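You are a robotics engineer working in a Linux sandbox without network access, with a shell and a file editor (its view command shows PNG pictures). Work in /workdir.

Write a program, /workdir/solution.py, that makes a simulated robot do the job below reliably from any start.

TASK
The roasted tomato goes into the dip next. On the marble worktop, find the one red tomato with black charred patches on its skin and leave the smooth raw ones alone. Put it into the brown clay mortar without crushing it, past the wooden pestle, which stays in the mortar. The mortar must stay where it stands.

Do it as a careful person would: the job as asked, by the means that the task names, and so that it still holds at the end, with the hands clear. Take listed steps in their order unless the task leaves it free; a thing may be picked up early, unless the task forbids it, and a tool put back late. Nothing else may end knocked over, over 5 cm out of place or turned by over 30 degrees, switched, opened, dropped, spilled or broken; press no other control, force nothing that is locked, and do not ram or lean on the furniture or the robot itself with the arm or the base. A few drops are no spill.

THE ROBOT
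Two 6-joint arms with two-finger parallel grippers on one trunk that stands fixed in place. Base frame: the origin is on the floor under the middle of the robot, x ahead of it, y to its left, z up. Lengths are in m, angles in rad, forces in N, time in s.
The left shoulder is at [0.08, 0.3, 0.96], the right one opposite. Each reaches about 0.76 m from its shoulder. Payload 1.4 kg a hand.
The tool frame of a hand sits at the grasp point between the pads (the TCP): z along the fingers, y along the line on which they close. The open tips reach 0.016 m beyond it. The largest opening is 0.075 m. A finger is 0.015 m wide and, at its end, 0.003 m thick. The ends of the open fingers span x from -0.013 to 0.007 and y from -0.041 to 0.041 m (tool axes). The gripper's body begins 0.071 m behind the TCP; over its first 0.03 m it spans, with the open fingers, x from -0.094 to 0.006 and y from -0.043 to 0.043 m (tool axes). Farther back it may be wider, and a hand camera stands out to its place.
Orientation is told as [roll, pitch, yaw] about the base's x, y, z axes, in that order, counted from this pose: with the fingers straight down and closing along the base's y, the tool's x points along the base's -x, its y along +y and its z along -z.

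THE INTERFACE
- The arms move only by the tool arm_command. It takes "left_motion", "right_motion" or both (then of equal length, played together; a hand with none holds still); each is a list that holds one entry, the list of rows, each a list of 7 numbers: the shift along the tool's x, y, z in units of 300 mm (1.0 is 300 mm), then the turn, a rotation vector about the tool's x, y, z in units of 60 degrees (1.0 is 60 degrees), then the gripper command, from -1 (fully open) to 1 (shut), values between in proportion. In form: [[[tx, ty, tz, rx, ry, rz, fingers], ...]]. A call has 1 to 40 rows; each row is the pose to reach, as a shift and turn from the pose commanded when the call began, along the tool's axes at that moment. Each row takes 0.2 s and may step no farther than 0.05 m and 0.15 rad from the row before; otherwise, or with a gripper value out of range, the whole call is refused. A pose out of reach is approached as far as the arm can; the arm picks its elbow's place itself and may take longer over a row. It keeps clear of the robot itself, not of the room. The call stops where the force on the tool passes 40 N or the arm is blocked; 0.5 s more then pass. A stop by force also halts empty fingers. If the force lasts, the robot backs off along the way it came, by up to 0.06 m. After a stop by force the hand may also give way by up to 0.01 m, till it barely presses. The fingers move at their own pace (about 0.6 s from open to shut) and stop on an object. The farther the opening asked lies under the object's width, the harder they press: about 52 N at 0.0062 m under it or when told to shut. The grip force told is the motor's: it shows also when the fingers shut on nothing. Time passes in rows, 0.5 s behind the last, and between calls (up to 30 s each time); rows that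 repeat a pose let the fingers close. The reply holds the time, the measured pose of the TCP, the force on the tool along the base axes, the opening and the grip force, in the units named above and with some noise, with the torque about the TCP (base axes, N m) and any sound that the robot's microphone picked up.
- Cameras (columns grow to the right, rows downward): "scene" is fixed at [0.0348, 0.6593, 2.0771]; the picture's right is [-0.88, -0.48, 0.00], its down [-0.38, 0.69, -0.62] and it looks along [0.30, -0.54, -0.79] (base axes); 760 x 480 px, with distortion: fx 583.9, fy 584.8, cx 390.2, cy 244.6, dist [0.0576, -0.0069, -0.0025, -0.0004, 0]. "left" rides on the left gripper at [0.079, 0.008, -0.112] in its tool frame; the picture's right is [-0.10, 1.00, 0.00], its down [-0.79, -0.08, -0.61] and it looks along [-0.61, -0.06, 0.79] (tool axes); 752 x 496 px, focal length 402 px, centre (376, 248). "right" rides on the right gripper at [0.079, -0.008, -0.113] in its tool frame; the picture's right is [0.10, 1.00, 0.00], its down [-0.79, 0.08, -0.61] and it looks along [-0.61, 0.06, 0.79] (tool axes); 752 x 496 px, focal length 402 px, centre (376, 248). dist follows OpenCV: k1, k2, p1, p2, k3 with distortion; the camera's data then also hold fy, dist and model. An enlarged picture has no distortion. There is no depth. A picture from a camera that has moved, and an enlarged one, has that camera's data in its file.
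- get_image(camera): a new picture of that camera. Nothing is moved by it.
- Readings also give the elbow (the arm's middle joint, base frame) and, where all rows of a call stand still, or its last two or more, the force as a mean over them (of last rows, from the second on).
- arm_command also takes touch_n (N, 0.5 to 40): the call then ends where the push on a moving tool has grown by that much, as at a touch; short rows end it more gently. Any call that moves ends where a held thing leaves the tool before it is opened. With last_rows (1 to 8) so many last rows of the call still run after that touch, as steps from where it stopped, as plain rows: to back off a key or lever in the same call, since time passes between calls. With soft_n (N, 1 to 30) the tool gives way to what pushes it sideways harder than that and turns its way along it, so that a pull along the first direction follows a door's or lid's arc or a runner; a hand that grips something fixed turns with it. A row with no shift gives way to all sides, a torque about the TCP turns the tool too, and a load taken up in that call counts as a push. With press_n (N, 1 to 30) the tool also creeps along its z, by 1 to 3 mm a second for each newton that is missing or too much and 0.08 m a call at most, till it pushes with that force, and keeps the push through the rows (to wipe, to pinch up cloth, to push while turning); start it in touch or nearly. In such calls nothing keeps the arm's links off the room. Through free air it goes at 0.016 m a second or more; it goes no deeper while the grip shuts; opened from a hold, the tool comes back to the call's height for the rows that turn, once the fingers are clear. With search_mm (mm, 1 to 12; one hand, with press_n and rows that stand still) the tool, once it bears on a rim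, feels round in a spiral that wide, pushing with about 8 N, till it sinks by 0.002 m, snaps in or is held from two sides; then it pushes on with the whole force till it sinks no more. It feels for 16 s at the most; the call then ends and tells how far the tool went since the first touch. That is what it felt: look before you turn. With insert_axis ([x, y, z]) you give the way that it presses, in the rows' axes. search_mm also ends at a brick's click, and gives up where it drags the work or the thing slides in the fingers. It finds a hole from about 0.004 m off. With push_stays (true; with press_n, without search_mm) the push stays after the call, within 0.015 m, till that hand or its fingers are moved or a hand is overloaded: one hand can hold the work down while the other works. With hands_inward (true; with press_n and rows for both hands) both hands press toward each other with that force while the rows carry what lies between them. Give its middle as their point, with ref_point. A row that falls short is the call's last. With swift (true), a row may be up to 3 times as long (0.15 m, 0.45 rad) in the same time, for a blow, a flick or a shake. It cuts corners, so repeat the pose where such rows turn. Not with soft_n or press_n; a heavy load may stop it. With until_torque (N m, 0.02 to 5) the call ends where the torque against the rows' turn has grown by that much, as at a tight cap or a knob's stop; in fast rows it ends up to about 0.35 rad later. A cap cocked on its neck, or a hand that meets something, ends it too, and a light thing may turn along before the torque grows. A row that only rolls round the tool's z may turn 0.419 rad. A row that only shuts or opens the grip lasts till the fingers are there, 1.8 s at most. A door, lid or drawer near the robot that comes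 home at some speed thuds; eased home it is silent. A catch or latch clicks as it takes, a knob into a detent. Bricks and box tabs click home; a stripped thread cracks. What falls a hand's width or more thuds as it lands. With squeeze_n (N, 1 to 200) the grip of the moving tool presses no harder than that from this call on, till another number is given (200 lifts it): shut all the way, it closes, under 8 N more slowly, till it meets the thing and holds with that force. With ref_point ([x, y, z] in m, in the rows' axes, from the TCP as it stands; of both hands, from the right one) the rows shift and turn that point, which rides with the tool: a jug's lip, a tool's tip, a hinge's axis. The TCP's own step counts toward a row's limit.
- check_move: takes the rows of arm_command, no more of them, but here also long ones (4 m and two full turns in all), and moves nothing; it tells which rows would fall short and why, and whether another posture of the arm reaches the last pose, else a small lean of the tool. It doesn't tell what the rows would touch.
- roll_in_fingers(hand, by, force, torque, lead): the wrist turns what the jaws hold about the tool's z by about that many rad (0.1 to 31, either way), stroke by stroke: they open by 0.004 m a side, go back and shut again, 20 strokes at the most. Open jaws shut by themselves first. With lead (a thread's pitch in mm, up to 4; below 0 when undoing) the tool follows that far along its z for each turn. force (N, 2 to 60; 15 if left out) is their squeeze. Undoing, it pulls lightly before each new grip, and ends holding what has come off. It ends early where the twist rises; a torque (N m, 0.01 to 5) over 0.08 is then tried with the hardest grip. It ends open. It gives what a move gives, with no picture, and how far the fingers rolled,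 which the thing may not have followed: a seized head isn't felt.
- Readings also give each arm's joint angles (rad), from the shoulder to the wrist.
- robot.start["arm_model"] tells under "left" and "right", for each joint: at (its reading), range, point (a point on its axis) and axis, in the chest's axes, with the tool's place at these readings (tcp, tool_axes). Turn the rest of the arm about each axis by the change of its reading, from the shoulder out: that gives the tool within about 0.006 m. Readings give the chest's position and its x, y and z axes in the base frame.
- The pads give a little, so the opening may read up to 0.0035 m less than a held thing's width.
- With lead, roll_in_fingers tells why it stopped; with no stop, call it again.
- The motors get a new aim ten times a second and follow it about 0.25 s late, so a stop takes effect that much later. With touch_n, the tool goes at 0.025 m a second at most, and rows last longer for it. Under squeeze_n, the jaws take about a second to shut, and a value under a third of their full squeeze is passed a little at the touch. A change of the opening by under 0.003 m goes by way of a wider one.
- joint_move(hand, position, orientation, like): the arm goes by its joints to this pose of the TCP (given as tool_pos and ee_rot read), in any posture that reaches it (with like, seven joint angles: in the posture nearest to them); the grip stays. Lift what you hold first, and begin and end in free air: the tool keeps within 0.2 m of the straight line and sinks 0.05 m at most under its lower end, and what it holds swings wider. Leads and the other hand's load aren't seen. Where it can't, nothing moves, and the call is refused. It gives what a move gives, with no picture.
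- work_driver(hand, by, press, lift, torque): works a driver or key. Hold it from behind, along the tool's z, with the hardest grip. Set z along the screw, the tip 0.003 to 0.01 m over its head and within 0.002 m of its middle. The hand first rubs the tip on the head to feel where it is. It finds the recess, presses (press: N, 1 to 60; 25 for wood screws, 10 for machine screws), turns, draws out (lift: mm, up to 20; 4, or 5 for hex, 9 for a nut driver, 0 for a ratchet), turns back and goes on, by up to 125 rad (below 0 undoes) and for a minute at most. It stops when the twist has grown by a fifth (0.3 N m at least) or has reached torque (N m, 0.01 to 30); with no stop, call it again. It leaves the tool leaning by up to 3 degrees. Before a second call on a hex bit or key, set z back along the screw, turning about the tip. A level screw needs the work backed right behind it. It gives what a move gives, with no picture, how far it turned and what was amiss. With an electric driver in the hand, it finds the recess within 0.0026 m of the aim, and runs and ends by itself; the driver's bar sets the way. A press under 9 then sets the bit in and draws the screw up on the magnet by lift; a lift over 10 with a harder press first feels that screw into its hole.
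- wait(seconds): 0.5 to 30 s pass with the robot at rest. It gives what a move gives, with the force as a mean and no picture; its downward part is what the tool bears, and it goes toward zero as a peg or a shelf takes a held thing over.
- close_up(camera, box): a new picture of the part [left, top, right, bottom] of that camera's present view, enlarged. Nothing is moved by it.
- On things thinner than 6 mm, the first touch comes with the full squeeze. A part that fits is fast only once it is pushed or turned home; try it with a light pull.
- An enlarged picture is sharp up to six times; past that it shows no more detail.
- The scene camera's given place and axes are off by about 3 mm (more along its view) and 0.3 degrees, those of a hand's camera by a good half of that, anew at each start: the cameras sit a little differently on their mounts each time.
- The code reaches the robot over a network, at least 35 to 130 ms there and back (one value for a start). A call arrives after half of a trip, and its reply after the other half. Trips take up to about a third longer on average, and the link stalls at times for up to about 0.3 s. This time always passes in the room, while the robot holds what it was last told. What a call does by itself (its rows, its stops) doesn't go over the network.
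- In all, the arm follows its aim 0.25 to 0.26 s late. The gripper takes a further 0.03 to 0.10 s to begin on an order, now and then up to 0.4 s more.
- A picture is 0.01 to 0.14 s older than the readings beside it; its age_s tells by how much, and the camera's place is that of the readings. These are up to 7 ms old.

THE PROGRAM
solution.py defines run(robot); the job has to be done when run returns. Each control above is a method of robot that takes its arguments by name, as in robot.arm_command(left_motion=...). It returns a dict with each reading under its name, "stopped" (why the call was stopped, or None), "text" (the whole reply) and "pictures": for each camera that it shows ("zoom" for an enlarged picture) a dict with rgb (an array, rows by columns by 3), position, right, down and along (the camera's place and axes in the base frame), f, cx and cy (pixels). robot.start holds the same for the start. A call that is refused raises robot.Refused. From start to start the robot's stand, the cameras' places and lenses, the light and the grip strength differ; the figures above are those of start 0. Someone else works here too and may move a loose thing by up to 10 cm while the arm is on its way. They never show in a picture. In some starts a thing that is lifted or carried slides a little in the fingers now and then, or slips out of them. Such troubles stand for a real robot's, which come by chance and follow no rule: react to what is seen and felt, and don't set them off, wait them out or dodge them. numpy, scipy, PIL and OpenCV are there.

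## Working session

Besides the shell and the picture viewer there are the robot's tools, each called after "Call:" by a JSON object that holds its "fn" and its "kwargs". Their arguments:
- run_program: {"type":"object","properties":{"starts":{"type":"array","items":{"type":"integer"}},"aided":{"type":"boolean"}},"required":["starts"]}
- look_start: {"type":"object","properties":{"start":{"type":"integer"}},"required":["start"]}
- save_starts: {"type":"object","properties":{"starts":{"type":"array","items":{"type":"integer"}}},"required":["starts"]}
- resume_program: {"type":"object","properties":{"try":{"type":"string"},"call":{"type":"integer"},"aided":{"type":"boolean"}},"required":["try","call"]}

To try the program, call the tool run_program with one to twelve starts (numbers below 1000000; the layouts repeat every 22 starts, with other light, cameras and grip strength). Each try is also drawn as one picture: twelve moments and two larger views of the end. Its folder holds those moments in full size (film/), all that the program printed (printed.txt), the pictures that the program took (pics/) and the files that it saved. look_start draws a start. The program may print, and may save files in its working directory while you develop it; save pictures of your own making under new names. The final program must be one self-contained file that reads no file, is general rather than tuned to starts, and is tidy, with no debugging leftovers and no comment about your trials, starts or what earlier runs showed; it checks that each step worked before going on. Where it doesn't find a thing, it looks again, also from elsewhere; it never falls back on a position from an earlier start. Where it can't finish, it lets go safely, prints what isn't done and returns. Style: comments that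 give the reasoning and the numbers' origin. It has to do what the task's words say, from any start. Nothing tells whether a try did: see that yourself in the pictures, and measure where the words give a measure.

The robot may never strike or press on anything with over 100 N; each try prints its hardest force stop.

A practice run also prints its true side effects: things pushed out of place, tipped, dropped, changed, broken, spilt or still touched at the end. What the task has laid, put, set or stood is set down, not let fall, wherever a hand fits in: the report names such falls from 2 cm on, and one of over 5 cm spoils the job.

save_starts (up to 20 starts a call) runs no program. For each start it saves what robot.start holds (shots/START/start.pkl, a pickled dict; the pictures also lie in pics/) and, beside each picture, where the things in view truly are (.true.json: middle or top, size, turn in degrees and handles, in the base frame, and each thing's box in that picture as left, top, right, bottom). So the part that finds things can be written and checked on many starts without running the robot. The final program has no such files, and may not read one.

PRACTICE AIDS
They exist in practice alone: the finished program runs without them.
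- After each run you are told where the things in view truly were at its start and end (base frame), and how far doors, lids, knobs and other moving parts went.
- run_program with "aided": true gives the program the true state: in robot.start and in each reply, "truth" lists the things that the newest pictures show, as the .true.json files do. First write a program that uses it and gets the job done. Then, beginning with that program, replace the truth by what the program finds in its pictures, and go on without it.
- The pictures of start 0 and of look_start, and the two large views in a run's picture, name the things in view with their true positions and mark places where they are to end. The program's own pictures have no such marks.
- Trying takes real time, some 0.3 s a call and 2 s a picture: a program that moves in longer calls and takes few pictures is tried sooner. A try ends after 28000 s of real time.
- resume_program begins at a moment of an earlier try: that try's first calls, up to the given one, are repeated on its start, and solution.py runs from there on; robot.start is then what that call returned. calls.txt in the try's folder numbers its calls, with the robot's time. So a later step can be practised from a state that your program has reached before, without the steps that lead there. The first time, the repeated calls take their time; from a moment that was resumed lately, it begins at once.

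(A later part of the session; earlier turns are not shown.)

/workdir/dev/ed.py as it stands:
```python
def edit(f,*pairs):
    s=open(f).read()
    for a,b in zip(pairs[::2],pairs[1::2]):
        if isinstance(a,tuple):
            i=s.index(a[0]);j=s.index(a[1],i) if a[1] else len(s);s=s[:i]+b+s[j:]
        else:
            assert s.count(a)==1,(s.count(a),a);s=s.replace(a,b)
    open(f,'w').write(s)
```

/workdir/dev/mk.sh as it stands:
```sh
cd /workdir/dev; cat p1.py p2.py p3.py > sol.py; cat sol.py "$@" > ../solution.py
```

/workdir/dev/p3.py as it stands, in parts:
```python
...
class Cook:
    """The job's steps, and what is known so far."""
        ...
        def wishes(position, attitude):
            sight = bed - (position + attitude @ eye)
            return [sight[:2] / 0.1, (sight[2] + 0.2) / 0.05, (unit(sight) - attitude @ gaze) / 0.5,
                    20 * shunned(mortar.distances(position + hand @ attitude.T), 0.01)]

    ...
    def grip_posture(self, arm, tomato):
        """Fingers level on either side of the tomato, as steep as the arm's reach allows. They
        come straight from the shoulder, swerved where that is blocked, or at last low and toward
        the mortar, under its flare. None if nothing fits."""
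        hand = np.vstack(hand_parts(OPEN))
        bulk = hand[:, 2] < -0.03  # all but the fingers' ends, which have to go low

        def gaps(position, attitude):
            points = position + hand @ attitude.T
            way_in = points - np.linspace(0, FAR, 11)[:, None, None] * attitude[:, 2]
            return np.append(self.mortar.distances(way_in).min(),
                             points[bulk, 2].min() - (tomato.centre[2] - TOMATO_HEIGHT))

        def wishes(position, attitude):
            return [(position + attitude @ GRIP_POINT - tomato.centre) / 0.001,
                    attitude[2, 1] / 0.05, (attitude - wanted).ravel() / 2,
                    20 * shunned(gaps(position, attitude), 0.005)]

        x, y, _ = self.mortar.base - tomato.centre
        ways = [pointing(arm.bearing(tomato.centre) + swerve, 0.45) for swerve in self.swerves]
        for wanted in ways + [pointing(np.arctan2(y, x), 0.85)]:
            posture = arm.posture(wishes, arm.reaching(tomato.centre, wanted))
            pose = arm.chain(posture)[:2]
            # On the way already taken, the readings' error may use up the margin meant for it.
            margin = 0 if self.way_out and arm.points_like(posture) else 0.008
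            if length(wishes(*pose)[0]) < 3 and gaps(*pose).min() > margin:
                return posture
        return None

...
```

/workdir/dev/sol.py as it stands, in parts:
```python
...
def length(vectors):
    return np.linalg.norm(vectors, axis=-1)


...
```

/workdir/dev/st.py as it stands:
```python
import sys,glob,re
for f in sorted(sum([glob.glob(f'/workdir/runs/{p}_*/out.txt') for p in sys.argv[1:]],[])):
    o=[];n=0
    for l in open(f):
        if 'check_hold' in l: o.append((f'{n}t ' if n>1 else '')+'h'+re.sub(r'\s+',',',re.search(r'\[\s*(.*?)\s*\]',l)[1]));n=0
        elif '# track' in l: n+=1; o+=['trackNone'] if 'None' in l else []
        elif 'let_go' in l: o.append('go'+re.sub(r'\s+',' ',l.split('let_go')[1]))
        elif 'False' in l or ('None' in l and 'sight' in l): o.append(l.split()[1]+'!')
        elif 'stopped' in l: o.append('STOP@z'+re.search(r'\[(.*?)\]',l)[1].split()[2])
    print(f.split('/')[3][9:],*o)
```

Call:
{"fn": "resume_program", "kwargs": {"try": "012_start4", "call": 24}}

```text
start 4: the program ran to its end; ended at 194 s after 82 calls; force stops 0; side effects: roasted tomato was dropped, not set down; roasted tomato was let fall 18 cm into its place; picture: runs/022_start4/film.png
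truly, at the start (base frame, m): roasted tomato middle [0.5, 0.009, 0.925], turned -90.0 degrees; clay mortar middle [0.52, -0.25, 0.981], turned -90.0 degrees; spring onion slice middle [0.501, -0.27, 0.951], turned 153.0 degrees; roasted shallot piece middle [0.505, -0.275, 0.937], turned -6.0 degrees; spring onion slice middle [0.486, -0.236, 0.948], turned -168.0 degrees; kitchen scale tare button middle [0.634, 0.31, 0.919], slid to -0.0 (shut 0.0, open 0.002); roasted shallot piece middle [0.526, -0.283, 0.931], turned -16.0 degrees; spring onion slice middle [0.531, -0.283, 0.937], turned -93.0 degrees; roasted shallot piece middle [0.485, -0.217, 0.951], turned 48.0 degrees; spring onion slice middle [0.528, -0.272, 0.938], turned -105.0 degrees; roasted shallot piece middle [0.498, -0.218, 0.944], turned 56.0 degrees; roasted shallot piece middle [0.546, -0.276, 0.935], turned -5.0 degrees; side plate middle [0.5, 0.01, 0.91], turned -90.0 degrees; top drawer middle [0.547, -0.45, 0.779], slid to 0.0 (shut 0.0, open 0.475); wooden pestle middle [0.579, -0.223, 1.058], turned -168.0 degrees; kitchen scale middle [0.72, 0.365, 0.909], turned -90.0 degrees
truly, at the end (base frame, m): roasted tomato middle [0.585, -0.127, 0.92], turned -113.0 degrees; clay mortar middle [0.52, -0.25, 0.981], turned -90.0 degrees; spring onion slice middle [0.501, -0.27, 0.951], turned 153.0 degrees; roasted shallot piece middle [0.505, -0.275, 0.937], turned -6.0 degrees; spring onion slice middle [0.486, -0.236, 0.948], turned -168.0 degrees; roasted chilli middle [0.501, -0.26, 0.932], turned -61.0 degrees; roasted shallot piece middle [0.485, -0.217, 0.951], turned 47.0 degrees; roasted shallot piece middle [0.526, -0.283, 0.931], turned -16.0 degrees; spring onion slice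 middle [0.531, -0.283, 0.937], turned -93.0 degrees; spring onion slice middle [0.528, -0.272, 0.938], turned -105.0 degrees; roasted shallot piece middle [0.498, -0.218, 0.944], turned 56.0 degrees; roasted shallot piece middle [0.546, -0.276, 0.935], turned -5.0 degrees; wooden pestle middle [0.579, -0.223, 1.058], turned -168.0 degrees; kitchen scale tare button middle [0.634, 0.31, 0.919], slid to -0.0 (shut 0.0, open 0.002); top drawer middle [0.547, -0.45, 0.779], slid to 0.0 (shut 0.0, open 0.475)
truly, parts that move: kitchen scale tare button slides from 0 (shut) to 2 (open) mm: -0 at the start, -0 to -0 on the way, -0 at the end; top drawer slides from 0 (shut) to 475 (open) mm: 0 at the start, 0 to 0 on the way, 0 at the end
Setback: the hand cannot get to the tomato's place
Setback: the hand cannot get to the tomato's place
Setback: the hand cannot get to the tomato's place
Setback: the hand cannot get to the tomato's place
Setback: the hand cannot get to the tomato's place
Setback: the hand cannot get to the tomato's place
Not done: the roasted tomato has not been seen lying in the mortar.
```

```bash
cd /workdir/dev; cat ../runs/021_start18/out.txt | grep -v 'get_image\|close_up\|sight_tomato None\|\[8[0-9][0-9]\.\|sight_mortar' | uniq | sed -n '7,26p' | cut -c1-100; echo; cat ../runs/022_start4/out.txt | grep -v 'get_image\|close_up\|sight_tomato None\|\[8[0-9][0-9]\.' | uniq | sed -n '3,12p' | cut -c1-100
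```

```text
17 arm_command right 26 t 56.5 [491.1   3.9 969.3] [ 32. -45. -80.] F [-6. -7. -3.] 0.0748 
   # track (array([569.3, -42.8, 917.8]), [0.38, 0.25])
19 arm_command right 17 t 61.1 [506.2 -18.1 991. ] [ -9. -40.  -6.] F [-1. -3. -2.] 0.0748 
   # track (array([577.3, -54.1, 915. ]), [0.47, 0.38])
21 arm_command right 1 t 62.7 [505.2 -19.2 992.6] [ -8. -39.  -6.] F [-8. -8. -4.] 0.0748 
22 arm_command right 17 t 66.8 [516.7   7.5 976.1] [ 41. -41. -89.] F [0. 1. 2.] 0.0748 
   # track (array([574.4, -46.3, 917.5]), [0.45, 0.22])
24 arm_command right 16 t 71.3 [507.4 -14.1 989.7] [ -9. -45. -11.] F [-3. -2.  0.] 0.0748 
   # track (array([575.5, -53.2, 915.9]), [0.43, 0.38])
26 arm_command right 7 t 73.7 [537.  -32.8 950.5] [-14. -44.  -8.] F [2. 2. 1.] 0.0748 
   # track (array([572.8, -50.1, 917.5]), [0.37, 0.4])
28 arm_command right 7 t 76.3 [509.1 -17.9 980.3] [-12. -44.  -9.] F [-2. -3. -2.] 0.0748 
29 arm_command right 16 t 80.2 [511.3   8.7 979.3] [ 40. -42. -87.] F [2. 4. 2.] 0.0748 
   # track (array([575.8, -48.4, 916.2]), [0.45, 0.23])
31 arm_command right 7 t 83.3 [541.3 -13.  943.5] [ 36. -45. -85.] F [-1. -0.  0.] 0.0748 
   # track (array([575.6, -44.4, 915.5]), [0.36, 0.19])
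33 arm_command right 6 t 85.7 [565.1 -17.7 935.8] [ 35. -45. -82.] F [-4.  2.  4.] 0.0748 
34 arm_command right 12 t 88.7 [512.7  11.5 972.4] [ 35. -45. -80.] F [4. 5. 1.] 0.0748 
35 arm_command right 32 t 96.2 [ 287.5 -410.5 1084.2] [  1. -71. -27.] F [2. 1. 1.] 0.0748 
   # track None

   # sight_mortar (array([ 518. , -257.1,  900. ]), 24, array([-1.9,  7. ,  0. ])) 1.0s
8 arm_command right 18 t 47.8 [ 233.3 -120.7 1130. ] [  0. -28.  46.] F [ 0. -2. -1.] 0.0751 
   # track (array([ 609. , -115.4,  927.3]), [0.69, 0.24])
   # sight_tomato [ 609.  -115.4  927.3] 0.4s
11 arm_command right 32 t 57.2 [552.5 -45.7 979.6] [ 42. -41. -96.] F [3. 3. 1.] 0.0751 
   # track (array([ 587.3, -120.4,  931.3]), [0.63, 0.27])
13 arm_command right 5 t 59.4 [558.5 -80.3 961.1] [ 38. -43. -97.] F [-9. -8. -2.] 0.0751 
   # track (array([ 593.4, -130. ,  927.7]), [0.63, 0.26])
15 arm_command right 7 t 62.6 [537.6 -50.6 984.6] [ 39. -42. -94.] F [8. 9. 2.] 0.0751 
16 arm_command right 30 t 69.4 [ 288.3 -410.  1084.9] [  1. -71. -27.] F [1. 1. 3.] 0.0751 
```

```bash
cd /workdir/dev; python - <<'E'
from ed import edit
edit('p3.py',
'''            if length(wishes(*pose)[0]) < 3 and gaps(*pose).min() > margin:
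''','''            off_place, off_level = wishes(*pose)[:2]
            if length(off_place) < 3 and abs(off_level) < 4 and gaps(*pose).min() > margin:
''')
E
sh mk.sh dbg.py;(python t19.py .52 > after.txt & python t19.py .57 > after2.txt; wait); paste after.txt after2.txt | sed -n 2,9p
```

```text
       12    8    4    0   -4   -8  -12  -16  -20	       12    8    4    0   -4   -8  -12  -16  -20
0.64 l++  l++  r+++ r+++ l++     -    -    -    -	0.64 l++  l++  r+++ r+++ l++     -    -    o    o
0.60 r+++ r+++ r+++ r+++ l++     -    -    o    o	0.60 r+++ r+++ r+++ r+++ l++     -    o    o    o
0.56 r+++ r+++ r+++ r+++ r+++ l++     o    o    o	0.56 r+++ r+++ r+++ r+++ r+++ l++     o    o    o
0.52 r+++ r+++ r+++ r+++ r+++ l++     o    o    o	0.52 r+++ r+++ r+++ r+++ r+++ r+++    o    o    o
0.48 r+++ r+++ r+++ r+++ r+++ r+++    o    o    o	0.48 r+++ r+++ r+++ r+++ r+++ r+++ r+++    o    o
0.44 r+++ r+++ r+++ r+++ r+++ r+++ r+++    o    o	0.44 r+++ r+++ r+++ r+++ r+++ r+++ r+++ r+++ r+++
0.40 r+++ r+++ r+++ r+++ r+++ r+++ r+++ r+++ r+++	0.40 r+++ r+++ r+++ r+++ r+++ r+++ r+++ r+++ r+++
```

Call:
{"fn": "resume_program", "kwargs": {"try": "014_start18", "call": 24}}

```text
start 18: the program ran to its end; ended at 127 s after 92 calls; force stops 0; side effects: roasted tomato was dropped, not set down; roasted tomato was let fall 22 cm into its place; picture: runs/023_start18/film.png
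truly, at the start (base frame, m): roasted tomato middle [0.5, 0.059, 0.925], turned -90.0 degrees; clay mortar middle [0.52, -0.2, 0.981], turned -90.0 degrees; side plate middle [0.5, 0.06, 0.91], turned -90.0 degrees; kitchen scale tare button middle [0.634, 0.36, 0.919], slid to -0.0 (shut 0.0, open 0.002); spring onion slice middle [0.478, -0.198, 0.95], turned -135.0 degrees; roasted shallot piece middle [0.473, -0.182, 0.953], turned -108.0 degrees; spring onion slice middle [0.486, -0.186, 0.948], turned -168.0 degrees; roasted garlic clove middle [0.482, -0.185, 0.937], turned -59.0 degrees; roasted garlic clove middle [0.494, -0.19, 0.939], turned -131.0 degrees; roasted shallot piece middle [0.485, -0.167, 0.951], turned 48.0 degrees; top drawer middle [0.547, -0.4, 0.779], slid to 0.0 (shut 0.0, open 0.475); roasted shallot piece middle [0.498, -0.168, 0.944], turned 56.0 degrees; tongs middle [0.736, 0.285, 0.915], turned 2.0 degrees; kitchen scale middle [0.72, 0.415, 0.909], turned -90.0 degrees
truly, at the end (base frame, m): roasted tomato middle [0.571, -0.041, 0.922], turned -100.0 degrees; clay mortar middle [0.52, -0.2, 0.981], turned -90.0 degrees; spring onion slice middle [0.478, -0.198, 0.95], turned -135.0 degrees; roasted shallot piece middle [0.473, -0.182, 0.953], turned -108.0 degrees; spring onion slice middle [0.486, -0.186, 0.948], turned -168.0 degrees; roasted garlic clove middle [0.482, -0.185, 0.937], turned -59.0 degrees; roasted garlic clove middle [0.494, -0.19, 0.939], turned -131.0 degrees; roasted shallot piece middle [0.485, -0.167, 0.951], turned 48.0 degrees; roasted shallot piece middle [0.498, -0.168, 0.944], turned 56.0 degrees; kitchen scale tare button middle [0.634, 0.36, 0.919], slid to -0.0 (shut 0.0, open 0.002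); wooden pestle middle [0.579, -0.173, 1.058], turned -168.0 degrees; side plate middle [0.5, 0.06, 0.91], turned -90.0 degrees
truly, parts that move: kitchen scale tare button slides from 0 (shut) to 2 (open) mm: -0 at the start, -0 to -0 on the way, -0 at the end; top drawer slides from 0 (shut) to 475 (open) mm: 0 at the start, 0 to 0 on the way, 0 at the end
Setback: the hand cannot get to the tomato's place
Setback: the hand cannot get to the tomato's place
Setback: the hand cannot get to the tomato's place
Setback: the hand cannot get to the tomato's place
Setback: the hand cannot get to the tomato's place
Setback: the hand cannot get to the tomato's place
Not done: the roasted tomato has not been seen lying in the mortar.
```

Call:
{"fn": "resume_program", "kwargs": {"try": "012_start4", "call": 24}}

```text
start 4: the program ran to its end; ended at 177 s after 90 calls; force stops 0; side effects: roasted tomato was dropped, not set down; roasted tomato was let fall 18 cm into its place; picture: runs/024_start4/film.png
truly, at the start (base frame, m): roasted tomato middle [0.5, 0.009, 0.925], turned -90.0 degrees; clay mortar middle [0.52, -0.25, 0.981], turned -90.0 degrees; spring onion slice middle [0.501, -0.27, 0.951], turned 153.0 degrees; roasted shallot piece middle [0.505, -0.275, 0.937], turned -6.0 degrees; spring onion slice middle [0.486, -0.236, 0.948], turned -168.0 degrees; kitchen scale tare button middle [0.634, 0.31, 0.919], slid to -0.0 (shut 0.0, open 0.002); roasted shallot piece middle [0.526, -0.283, 0.931], turned -16.0 degrees; spring onion slice middle [0.531, -0.283, 0.937], turned -93.0 degrees; roasted shallot piece middle [0.485, -0.217, 0.951], turned 48.0 degrees; spring onion slice middle [0.528, -0.272, 0.938], turned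 -105.0 degrees; roasted shallot piece middle [0.498, -0.218, 0.944], turned 56.0 degrees; roasted shallot piece middle [0.546, -0.276, 0.935], turned -5.0 degrees; side plate middle [0.5, 0.01, 0.91], turned -90.0 degrees; top drawer middle [0.547, -0.45, 0.779], slid to 0.0 (shut 0.0, open 0.475); wooden pestle middle [0.579, -0.223, 1.058], turned -168.0 degrees; kitchen scale middle [0.72, 0.365, 0.909], turned -90.0 degrees
truly, at the end (base frame, m): roasted tomato middle [0.585, -0.127, 0.92], turned -113.0 degrees; clay mortar middle [0.52, -0.25, 0.981], turned -90.0 degrees; spring onion slice middle [0.501, -0.27, 0.951], turned 153.0 degrees; roasted shallot piece middle [0.505, -0.275, 0.937], turned -6.0 degrees; spring onion slice middle [0.486, -0.236, 0.948], turned -168.0 degrees; roasted chilli middle [0.501, -0.26, 0.932], turned -61.0 degrees; roasted shallot piece middle [0.485, -0.217, 0.951], turned 47.0 degrees; roasted shallot piece middle [0.526, -0.283, 0.931], turned -16.0 degrees; spring onion slice middle [0.531, -0.283, 0.937], turned -93.0 degrees; spring onion slice middle [0.528, -0.272, 0.938], turned -105.0 degrees; roasted shallot piece middle [0.498, -0.218, 0.944], turned 56.0 degrees; roasted shallot piece middle [0.546, -0.276, 0.935], turned -5.0 degrees; wooden pestle middle [0.579, -0.223, 1.058], turned -168.0 degrees; kitchen scale tare button middle [0.634, 0.31, 0.919], slid to -0.0 (shut 0.0, open 0.002); top drawer middle [0.547, -0.45, 0.779], slid to 0.0 (shut 0.0, open 0.475)
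truly, parts that move: kitchen scale tare button slides from 0 (shut) to 2 (open) mm: -0 at the start, -0 to -0 on the way, -0 at the end; top drawer slides from 0 (shut) to 475 (open) mm: 0 at the start, 0 to 0 on the way, 0 at the end
Setback: the hand cannot get to the tomato's place
Setback: the hand cannot get to the tomato's place
Setback: the hand cannot get to the tomato's place
Setback: the roasted tomato is not to be seen where a hand can get at it
Setback: the hand cannot get to the tomato's place
Setback: the roasted tomato is not to be seen where a hand can get at it
Not done: the roasted tomato has not been seen lying in the mortar.
```

```bash
cd /workdir/dev; for r in 023_start18 024_start4; do cat ../runs/$r/out.txt | grep -v 'get_image\|close_up\|sight_tomato None\|\[8[0-9][0-9]\.\|sight_mortar\|track None' | uniq | sed -n '3,11p' | cut -c1-100; echo; done
```

```text
14 arm_command right 18 t 49.0 [ 234.  -121.6 1130.3] [  0. -28.  46.] F [-3. -2. -6.] 0.0748 
   # track (array([546.8, -61.1, 911.1]), [0.57, 0.34])
   # sight_tomato [546.8 -61.1 911.1] 0.3s
17 arm_command right 18 t 55.0 [ 288.3 -411.  1083.8] [ -0. -71. -26.] F [1. 1. 2.] 0.0748 
29 arm_command right 18 t 62.8 [ 234.1 -120.3 1129.2] [  0. -28.  46.] F [ 0. -1. -2.] 0.0748 
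   # track (array([547.8, -60.8, 911.3]), [0.58, 0.33])
   # sight_tomato [547.8 -60.8 911.3] 0.3s
32 arm_command right 18 t 68.7 [ 287.9 -411.3 1084.4] [ -0. -71. -26.] F [0. 1. 3.] 0.0748 
44 arm_command right 18 t 76.6 [ 235.1 -121.4 1129.6] [  0. -28.  46.] F [-3. -2. -6.] 0.0748 

8 arm_command right 18 t 48.0 [ 233.9 -121.9 1130. ] [  0. -28.  45.] F [-2. -2. -4.] 0.0751 
   # track (array([ 610.9, -114.4,  926. ]), [0.69, 0.24])
   # sight_tomato [ 610.9 -114.4  926. ] 0.4s
11 arm_command right 18 t 53.7 [545.6 -69.1 992.6] [ -5. -48. -25.] F [-8. -7. -4.] 0.0751 
   # track (array([ 589.4, -123. ,  929.4]), [0.61, 0.31])
13 arm_command right 28 t 61.0 [ 288.8 -410.8 1084.4] [  1. -71. -27.] F [1. 1. 3.] 0.0751 
19 arm_command right 18 t 67.1 [ 233.2 -120.9 1130. ] [  0. -28.  46.] F [-1. -2. -3.] 0.0751 
   # track (array([ 611.7, -114.6,  925.8]), [0.7, 0.24])
   # sight_tomato [ 611.7 -114.6  925.8] 0.4s
```

```bash
cd /workdir/dev; cat > home.py <<'E'

_ft=Cook.fetch
def _fetch(s,t):
    if s.home is None: s.home=s.mortar.base+[-.02,.26,.022]
    _ft(s,t)
Cook.fetch=_fetch
E
sh mk.sh dbg.py home.py
```

```text
(no output)
```

Call:
{"fn": "resume_program", "kwargs": {"try": "014_start18", "call": 24}}

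```text
start 18: the program ran to its end; ended at 250 s after 140 calls; force stops 0; side effects: roasted tomato was dropped, not set down; roasted tomato was let fall 22 cm into its place; picture: runs/025_start18/film.png
truly, at the start (base frame, m): roasted tomato middle [0.5, 0.059, 0.925], turned -90.0 degrees; clay mortar middle [0.52, -0.2, 0.981], turned -90.0 degrees; side plate middle [0.5, 0.06, 0.91], turned -90.0 degrees; kitchen scale tare button middle [0.634, 0.36, 0.919], slid to -0.0 (shut 0.0, open 0.002); spring onion slice middle [0.478, -0.198, 0.95], turned -135.0 degrees; roasted shallot piece middle [0.473, -0.182, 0.953], turned -108.0 degrees; spring onion slice middle [0.486, -0.186, 0.948], turned -168.0 degrees; roasted garlic clove middle [0.482, -0.185, 0.937], turned -59.0 degrees; roasted garlic clove middle [0.494, -0.19, 0.939], turned -131.0 degrees; roasted shallot piece middle [0.485, -0.167, 0.951], turned 48.0 degrees; top drawer middle [0.547, -0.4, 0.779], slid to 0.0 (shut 0.0, open 0.475); roasted shallot piece middle [0.498, -0.168, 0.944], turned 56.0 degrees; tongs middle [0.736, 0.285, 0.915], turned 2.0 degrees; kitchen scale middle [0.72, 0.415, 0.909], turned -90.0 degrees
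truly, at the end (base frame, m): roasted tomato middle [0.571, -0.04, 0.921], turned -100.0 degrees; clay mortar middle [0.52, -0.2, 0.981], turned -90.0 degrees; spring onion slice middle [0.478, -0.198, 0.95], turned -135.0 degrees; roasted shallot piece middle [0.473, -0.182, 0.953], turned -108.0 degrees; spring onion slice middle [0.486, -0.186, 0.948], turned -168.0 degrees; roasted garlic clove middle [0.482, -0.185, 0.937], turned -59.0 degrees; roasted garlic clove middle [0.494, -0.19, 0.939], turned -131.0 degrees; roasted shallot piece middle [0.485, -0.167, 0.951], turned 48.0 degrees; roasted shallot piece middle [0.498, -0.168, 0.944], turned 56.0 degrees; kitchen scale tare button middle [0.634, 0.36, 0.919], slid to -0.0 (shut 0.0, open 0.002); wooden pestle middle [0.579, -0.173, 1.058], turned -168.0 degrees; side plate middle [0.5, 0.06, 0.91], turned -90.0 degrees
truly, parts that move: kitchen scale tare button slides from 0 (shut) to 2 (open) mm: -0 at the start, -0 to -0 on the way, -0 at the end; top drawer slides from 0 (shut) to 475 (open) mm: 0 at the start, 0 to 0 on the way, 0 at the end
Setback: the tomato is no longer before the hand
Setback: the tomato is no longer before the hand
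Setback: the tomato is no longer before the hand
Setback: the tomato is no longer before the hand
Setback: the hand cannot get to the tomato's place
Setback: the tomato is no longer before the hand
Not done: the roasted tomato has not been seen lying in the mortar.
```

```bash
cd /workdir/dev; cat ../runs/025_start18/out.txt | grep -v 'get_image\|close_up\|sight_tomato None\|\[8[0-9][0-9]\.\|sight_mortar\|plan_desc' | uniq | sed -n '6,40p' | cut -c1-100
```

```text
   # sight_tomato [547.1 -60.8 910.9] 0.3s
17 arm_command right 18 t 55.2 [ 287.6 -410.4 1084.6] [ -0. -71. -26.] F [1. 2. 2.] 0.0748 
18 arm_command left 30 t 62.1 [540.4  19.2 976.4] [  0. -49. -85.] F [-8.  2. -3.] 0.0751 
   # track (array([573.2, -56.8, 928.6]), [0.68, 0.03])
20 arm_command left 6 t 64.7 [562.5 -10.6 952.2] [ -0. -51. -77.] F [ 7. -1.  2.] 0.0751 
   # track (array([570.8, -57.7, 933.5]), [0.63, 0.03])
22 arm_command left 2 t 66.5 [561.1 -10.1 957.4] [  1. -52. -78.] F [13. -5.  1.] 0.0751 
   # track None
24 arm_command left 6 t 69.2 [552.4  21.8 986.9] [  2. -52. -80.] F [14. -4.  3.] 0.0751 
25 arm_command left 28 t 75.4 [ 287.7  410.3 1084.2] [  1. -71.  25.] F [ 1. -1.  3.] 0.0751 
   # track None
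37 arm_command right 18 t 83.6 [ 234.  -122.1 1130.1] [ -0. -28.  46.] F [ 0. -2. -3.] 0.0748 
   # track (array([547.9, -60.9, 910.7]), [0.57, 0.34])
   # sight_tomato [547.9 -60.9 910.7] 0.3s
40 arm_command right 18 t 89.0 [ 287.9 -410.8 1084.4] [ -0. -71. -26.] F [1. 0. 2.] 0.0748 
41 arm_command left 30 t 96.0 [541.   19.1 978.7] [  1. -49. -85.] F [-10.   4.  -2.] 0.0751 
   # track (array([573.8, -59.6, 928. ]), [0.72, 0.04])
43 arm_command left 6 t 98.3 [563.5 -12.4 951.1] [  0. -52. -78.] F [1. 1. 1.] 0.0751 
   # track (array([570.7, -59.1, 933.1]), [0.63, 0.03])
45 arm_command left 3 t 100.1 [561.2 -11.6 960.7] [  2. -52. -80.] F [12. -3.  2.] 0.0751 
   # track None
47 arm_command left 7 t 102.8 [553.9  20.5 987.6] [  2. -52. -80.] F [ 7. -2.  2.] 0.0751 
48 arm_command left 28 t 109.1 [ 288.1  409.6 1085.3] [ -0. -71.  25.] F [ 1. -1.  2.] 0.0751 
   # track None
60 arm_command right 18 t 117.8 [ 232.7 -120.6 1129.5] [  0. -28.  46.] F [-0. -0. -0.] 0.0748 
   # track (array([547.6, -61.1, 911.1]), [0.55, 0.35])
   # sight_tomato [547.6 -61.1 911.1] 0.4s
63 arm_command right 18 t 123.7 [ 288.5 -410.3 1083.8] [  0. -71. -26.] F [1. 1. 3.] 0.0748 
64 arm_command left 30 t 130.8 [541.3  19.5 976.4] [  0. -49. -85.] F [-14.   4.  -5.] 0.0751 
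   # track (array([573.5, -57.2, 928.4]), [0.69, 0.04])
66 arm_command left 6 t 133.2 [561.6  -9.6 945.7] [ -1. -51. -76.] F [-3.  2. -2.] 0.0751 
   # track (array([571.2, -59.5, 934. ]), [0.61, 0.04])
68 arm_command left 3 t 135.0 [561.3 -11.6 961.2] [  2. -52. -81.] F [-1.  1. -1.] 0.0751 
   # track None
70 arm_command left 7 t 137.7 [554.6  19.4 987.6] [  3. -52. -81.] F [ 6. -2. -0.] 0.0751 
```

```bash
cd /workdir/dev; cat > relay.py <<'E'

_ft=Cook.fetch;_gp=Cook.grip_posture;_once=[1]
def _fetch(s,t):
    if s.home is None: s.home=t.centre+[-.03,-.02,0]
    _ft(s,t)
def _g(s,a,t):
    if _once: _once.pop();return None
    return _gp(s,a,t)
Cook.fetch=_fetch;Cook.grip_posture=_g
E
sh mk.sh dbg.py relay.py
```

```text
(no output)
```

Call:
{"fn": "run_program", "kwargs": {"starts": [12,3]}}

```text
start 12: the program ran to its end; ended at 87 s after 55 calls; force stops 0; side effects: none; picture: runs/026_start12/film.png
truly, at the start (base frame, m): roasted tomato middle [0.5, 0.009, 0.925], turned -90.0 degrees; clay mortar middle [0.52, -0.25, 0.981], turned -90.0 degrees; side plate middle [0.5, 0.01, 0.91], turned -90.0 degrees; top drawer middle [0.547, -0.45, 0.779], slid to 0.0 (shut 0.0, open 0.475); wooden pestle middle [0.579, -0.223, 1.058], turned -168.0 degrees; tongs middle [0.736, 0.235, 0.915], turned 2.0 degrees
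truly, at the end (base frame, m): roasted tomato middle [0.489, -0.27, 0.972], turned -94.0 degrees; clay mortar middle [0.52, -0.25, 0.981], turned -90.0 degrees; wooden pestle middle [0.579, -0.223, 1.058], turned -167.0 degrees
truly, parts that move: top drawer slides from 0 (shut) to 475 (open) mm: 0 at the start, 0 to 0 on the way, 0 at the end; kitchen scale tare button slides from 0 (shut) to 2 (open) mm: -0 at the start, -0 to -0 on the way, -0 at the end
Done: the roasted tomato lies in the mortar, which stands where it stood.

start 3: the program ran to its end; ended at 94 s after 65 calls; force stops 0; side effects: none; picture: runs/026_start3/film.png
truly, at the start (base frame, m): roasted tomato middle [0.55, 0.059, 0.925], turned -90.0 degrees; clay mortar middle [0.57, -0.2, 0.981], turned -90.0 degrees; roasted shallot piece middle [0.548, -0.168, 0.944], turned 56.0 degrees; top drawer middle [0.597, -0.4, 0.779], slid to 0.0 (shut 0.0, open 0.475); side plate middle [0.55, 0.06, 0.91], turned -90.0 degrees; wooden pestle middle [0.629, -0.173, 1.058], turned -168.0 degrees; kitchen scale tare button middle [0.684, 0.36, 0.919], slid to -0.0 (shut 0.0, open 0.002); second drawer middle [0.597, -0.4, 0.635], slid to 0.0 (shut 0.0, open 0.475); left cupboard door middle [0.399, 0.199, 0.51], turned to 0.0 degrees (shut 0.0, open 108.0)
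truly, at the end (base frame, m): roasted tomato middle [0.545, -0.229, 0.964], turned -54.0 degrees; clay mortar middle [0.57, -0.2, 0.981], turned -90.0 degrees; roasted shallot piece middle [0.538, -0.168, 0.947], turned 36.0 degrees; roasted shallot piece middle [0.551, -0.169, 0.937], turned 39.0 degrees; roasted shallot piece middle [0.557, -0.158, 0.936], turned -49.0 degrees; wooden pestle middle [0.629, -0.173, 1.058], turned -167.0 degrees
truly, parts that move: top drawer slides from 0 (shut) to 475 (open) mm: 0 at the start, 0 to 0 on the way, 0 at the end; kitchen scale tare button slides from 0 (shut) to 2 (open) mm: -0 at the start, -0 to -0 on the way, -0 at the end; second drawer slides from 0 (shut) to 475 (open) mm: 0 at the start, 0 to 0 on the way, 0 at the end; left cupboard door turns from 0 (shut) to 108 (open) degrees: 0 at the start, 0 to 0 on the way, 0 at the end
Setback: the fingers would not line up with the tomato
Done: the roasted tomato lies in the mortar, which stands where it stood.
```

```bash
cd /workdir/dev; python st.py 026; cat ../runs/026_start3/out.txt | grep -v 'get_image\|close_up\|sight_mortar\|plan_desc' | sed -n '5,52p' | cut -c1-100
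```

```text
12 7t h-4.,-2.,3.3 h-4.3,-2.1,3.4 go [-43.6 261.8 25.3] [ 90.6 152.9 170.9 213.7]  6t h-4.3,-1.9,2.3 h-4.5,-2.1,3. h-5.,-2.4,3.2 h-5.3,-2.,3.8 go [-28.1 -19.3 76.9] [3.7 7.1 5.5 1.4] 
3 18t h-0.7,0.3,3.2 h-0.7,1.7,3.7 h-1.2,1.4,4. h-1.5,1.3,4. go [-19.4 -22.3 80.2] [ 3.4 7.5 11. -1.9] 
   # track (array([542.9,  59.4, 927.9]), [0.7, 0.17])
   # sight_tomato [546.3  64.8 922. ] 0.2s
9 arm_command left 22 t 13.8 [ 503.4   85.8 1015.9] [  0. -26. -26.] F [-0.  1.  0.] 0.075 
   # track (array([543.7,  69.7, 908.5]), [0.89, 0.03])
11 arm_command left 8 t 16.2 [518.   80.7 960.2] [ -0. -26. -25.] F [-1. -1.  1.] 0.075 
   # track (array([577.6,  79.8, 907.7]), [0.95, 0.01])
13 arm_command left 5 t 18.0 [550.   91.  959.7] [  0. -25. -23.] F [ 6. -4.  4.] 0.075 
   # track (array([570.8,  83.2, 897.8]), [0.93, 0.03])
15 arm_command left 2 t 19.3 [543.2  94.  938. ] [  0. -24. -23.] F [-2.  1. -2.] 0.075 
   # track (array([585.7,  76.4, 919. ]), [0.96, 0.01])
17 arm_command left 3 t 20.7 [557.3  87.9 968.6] [  0. -28. -23.] F [ 1. -2.  1.] 0.075 
   # track (array([576.1,  80.7, 905.9]), [0.93, 0.03])
19 arm_command left 3 t 22.5 [547.4  91.7 951.1] [  0. -25. -23.] F [-12.   6.  -4.] 0.075 
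   # track (array([581.1,  78. , 911.2]), [0.95, 0.02])
21 arm_command left 2 t 23.8 [552.6  89.5 958.1] [  0. -26. -23.] F [ 1. -1.  2.] 0.075 
   # track (array([580.7,  77.9, 912.5]), [0.94, 0.03])
23 arm_command left 6 t 25.9 [573.2  80.2 928. ] [  0. -27. -23.] F [ 3. -1.  2.] 0.075 
   # track (array([586.5,  76.9, 915.3]), [0.97, 0.02])
25 arm_command left 2 t 27.1 [581.   77.7 918.2] [  0. -28. -23.] F [-0. -1.  1.] 0.075 
   # track (array([588. ,  77.6, 915.2]), [0.98, 0.01])
27 arm_command left 14 t 30.7 [ 540.    96.8 1002. ] [ -0. -28. -23.] F [11. -5.  4.] 0.075 
28 arm_command left 23 t 35.9 [ 287.7  410.3 1085.6] [ -1. -71.  27.] F [ 2. -1.  3.] 0.075 
   # track (array([571. ,  68.7, 928.3]), [0.72, 0.16])
   # sight_tomato [574.8  74.5 922. ] 0.2s
33 arm_command right 32 t 45.1 [498.9  62.8 987.8] [ -0. -47.   9.] F [-5. -7. -2.] 0.075 
   # track (array([587.6,  58.1, 915.3]), [0.98, 0.0])
35 arm_command right 8 t 47.9 [543.4  53.3 953.5] [  0. -47.   7.] F [-4. -4.  0.] 0.075 
   # track (array([588.6,  61.3, 915. ]), [0.99, 0.0])
37 arm_command right 6 t 50.0 [576.7  60.1 924.8] [  0. -48.   8.] F [-6. -4. -1.] 0.075 
   # track (array([590. ,  66.9, 915.9]), [0.99, 0.0])
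39 arm_command right 2 t 51.5 [588.4  67.2 919.4] [  0. -48.  11.] F [9. 6. 3.] 0.075 
   # track (array([591.1,  69.5, 917.1]), [0.98, 0.01])
41 arm_command right 2 t 53.0 [590.5  70.4 918.8] [  0. -49.  12.] F [-3. -2. -1.] 0.075 
   # track (array([590.6,  69.9, 916.7]), [0.98, 0.01])
43 arm_command right 1 t 54.2 [587.8  70.5 919.1] [  0. -49.  12.] F [6. 5. 2.] 0.075 
   # track (array([589.4,  70.7, 917.2]), [0.97, 0.01])
45 arm_command right 7 t 57.8 [588.   70.  918.3] [  0. -48.  12.] F [1. 1. 0.] 0.0524 
   # track (array([590.7,  70.9, 916.7]), [0.96, 0.01])
   # check_hold [-0.7  0.3  3.2] 0.2s
47 arm_command right 13 t 61.2 [515.   53.5 973.3] [ -1. -47.  13.] F [6. 5. 0.] 0.0524 
   # track (array([517.7,  55.9, 971.2]), [0.97, 0.01])
   # check_hold [-0.7  1.7  3.7] 0.3s
49 arm_command right 19 t 66.4 [ 541.7 -216.4 1120.9] [ -7. -40.  27.] F [1. 1. 1.] 0.0524 
   # track (array([ 544.4, -213.9, 1118.5]), [0.99, 0.0])
   # check_hold [-1.2  1.4  4. ] 0.2s
   # locate_hand (np.True_, array([-10.2,   2.7,  12.9]), array([ 2.9, -3. ,  0.2]), 23, array([-3.9
51 arm_command right 9 t 69.7 [ 556.2 -222.1 1055.8] [-10. -30.  31.] F [-1. -0.  1.] 0.0524 
   # track (array([ 558.8, -219.9, 1052.9]), [0.99, 0.0])
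```

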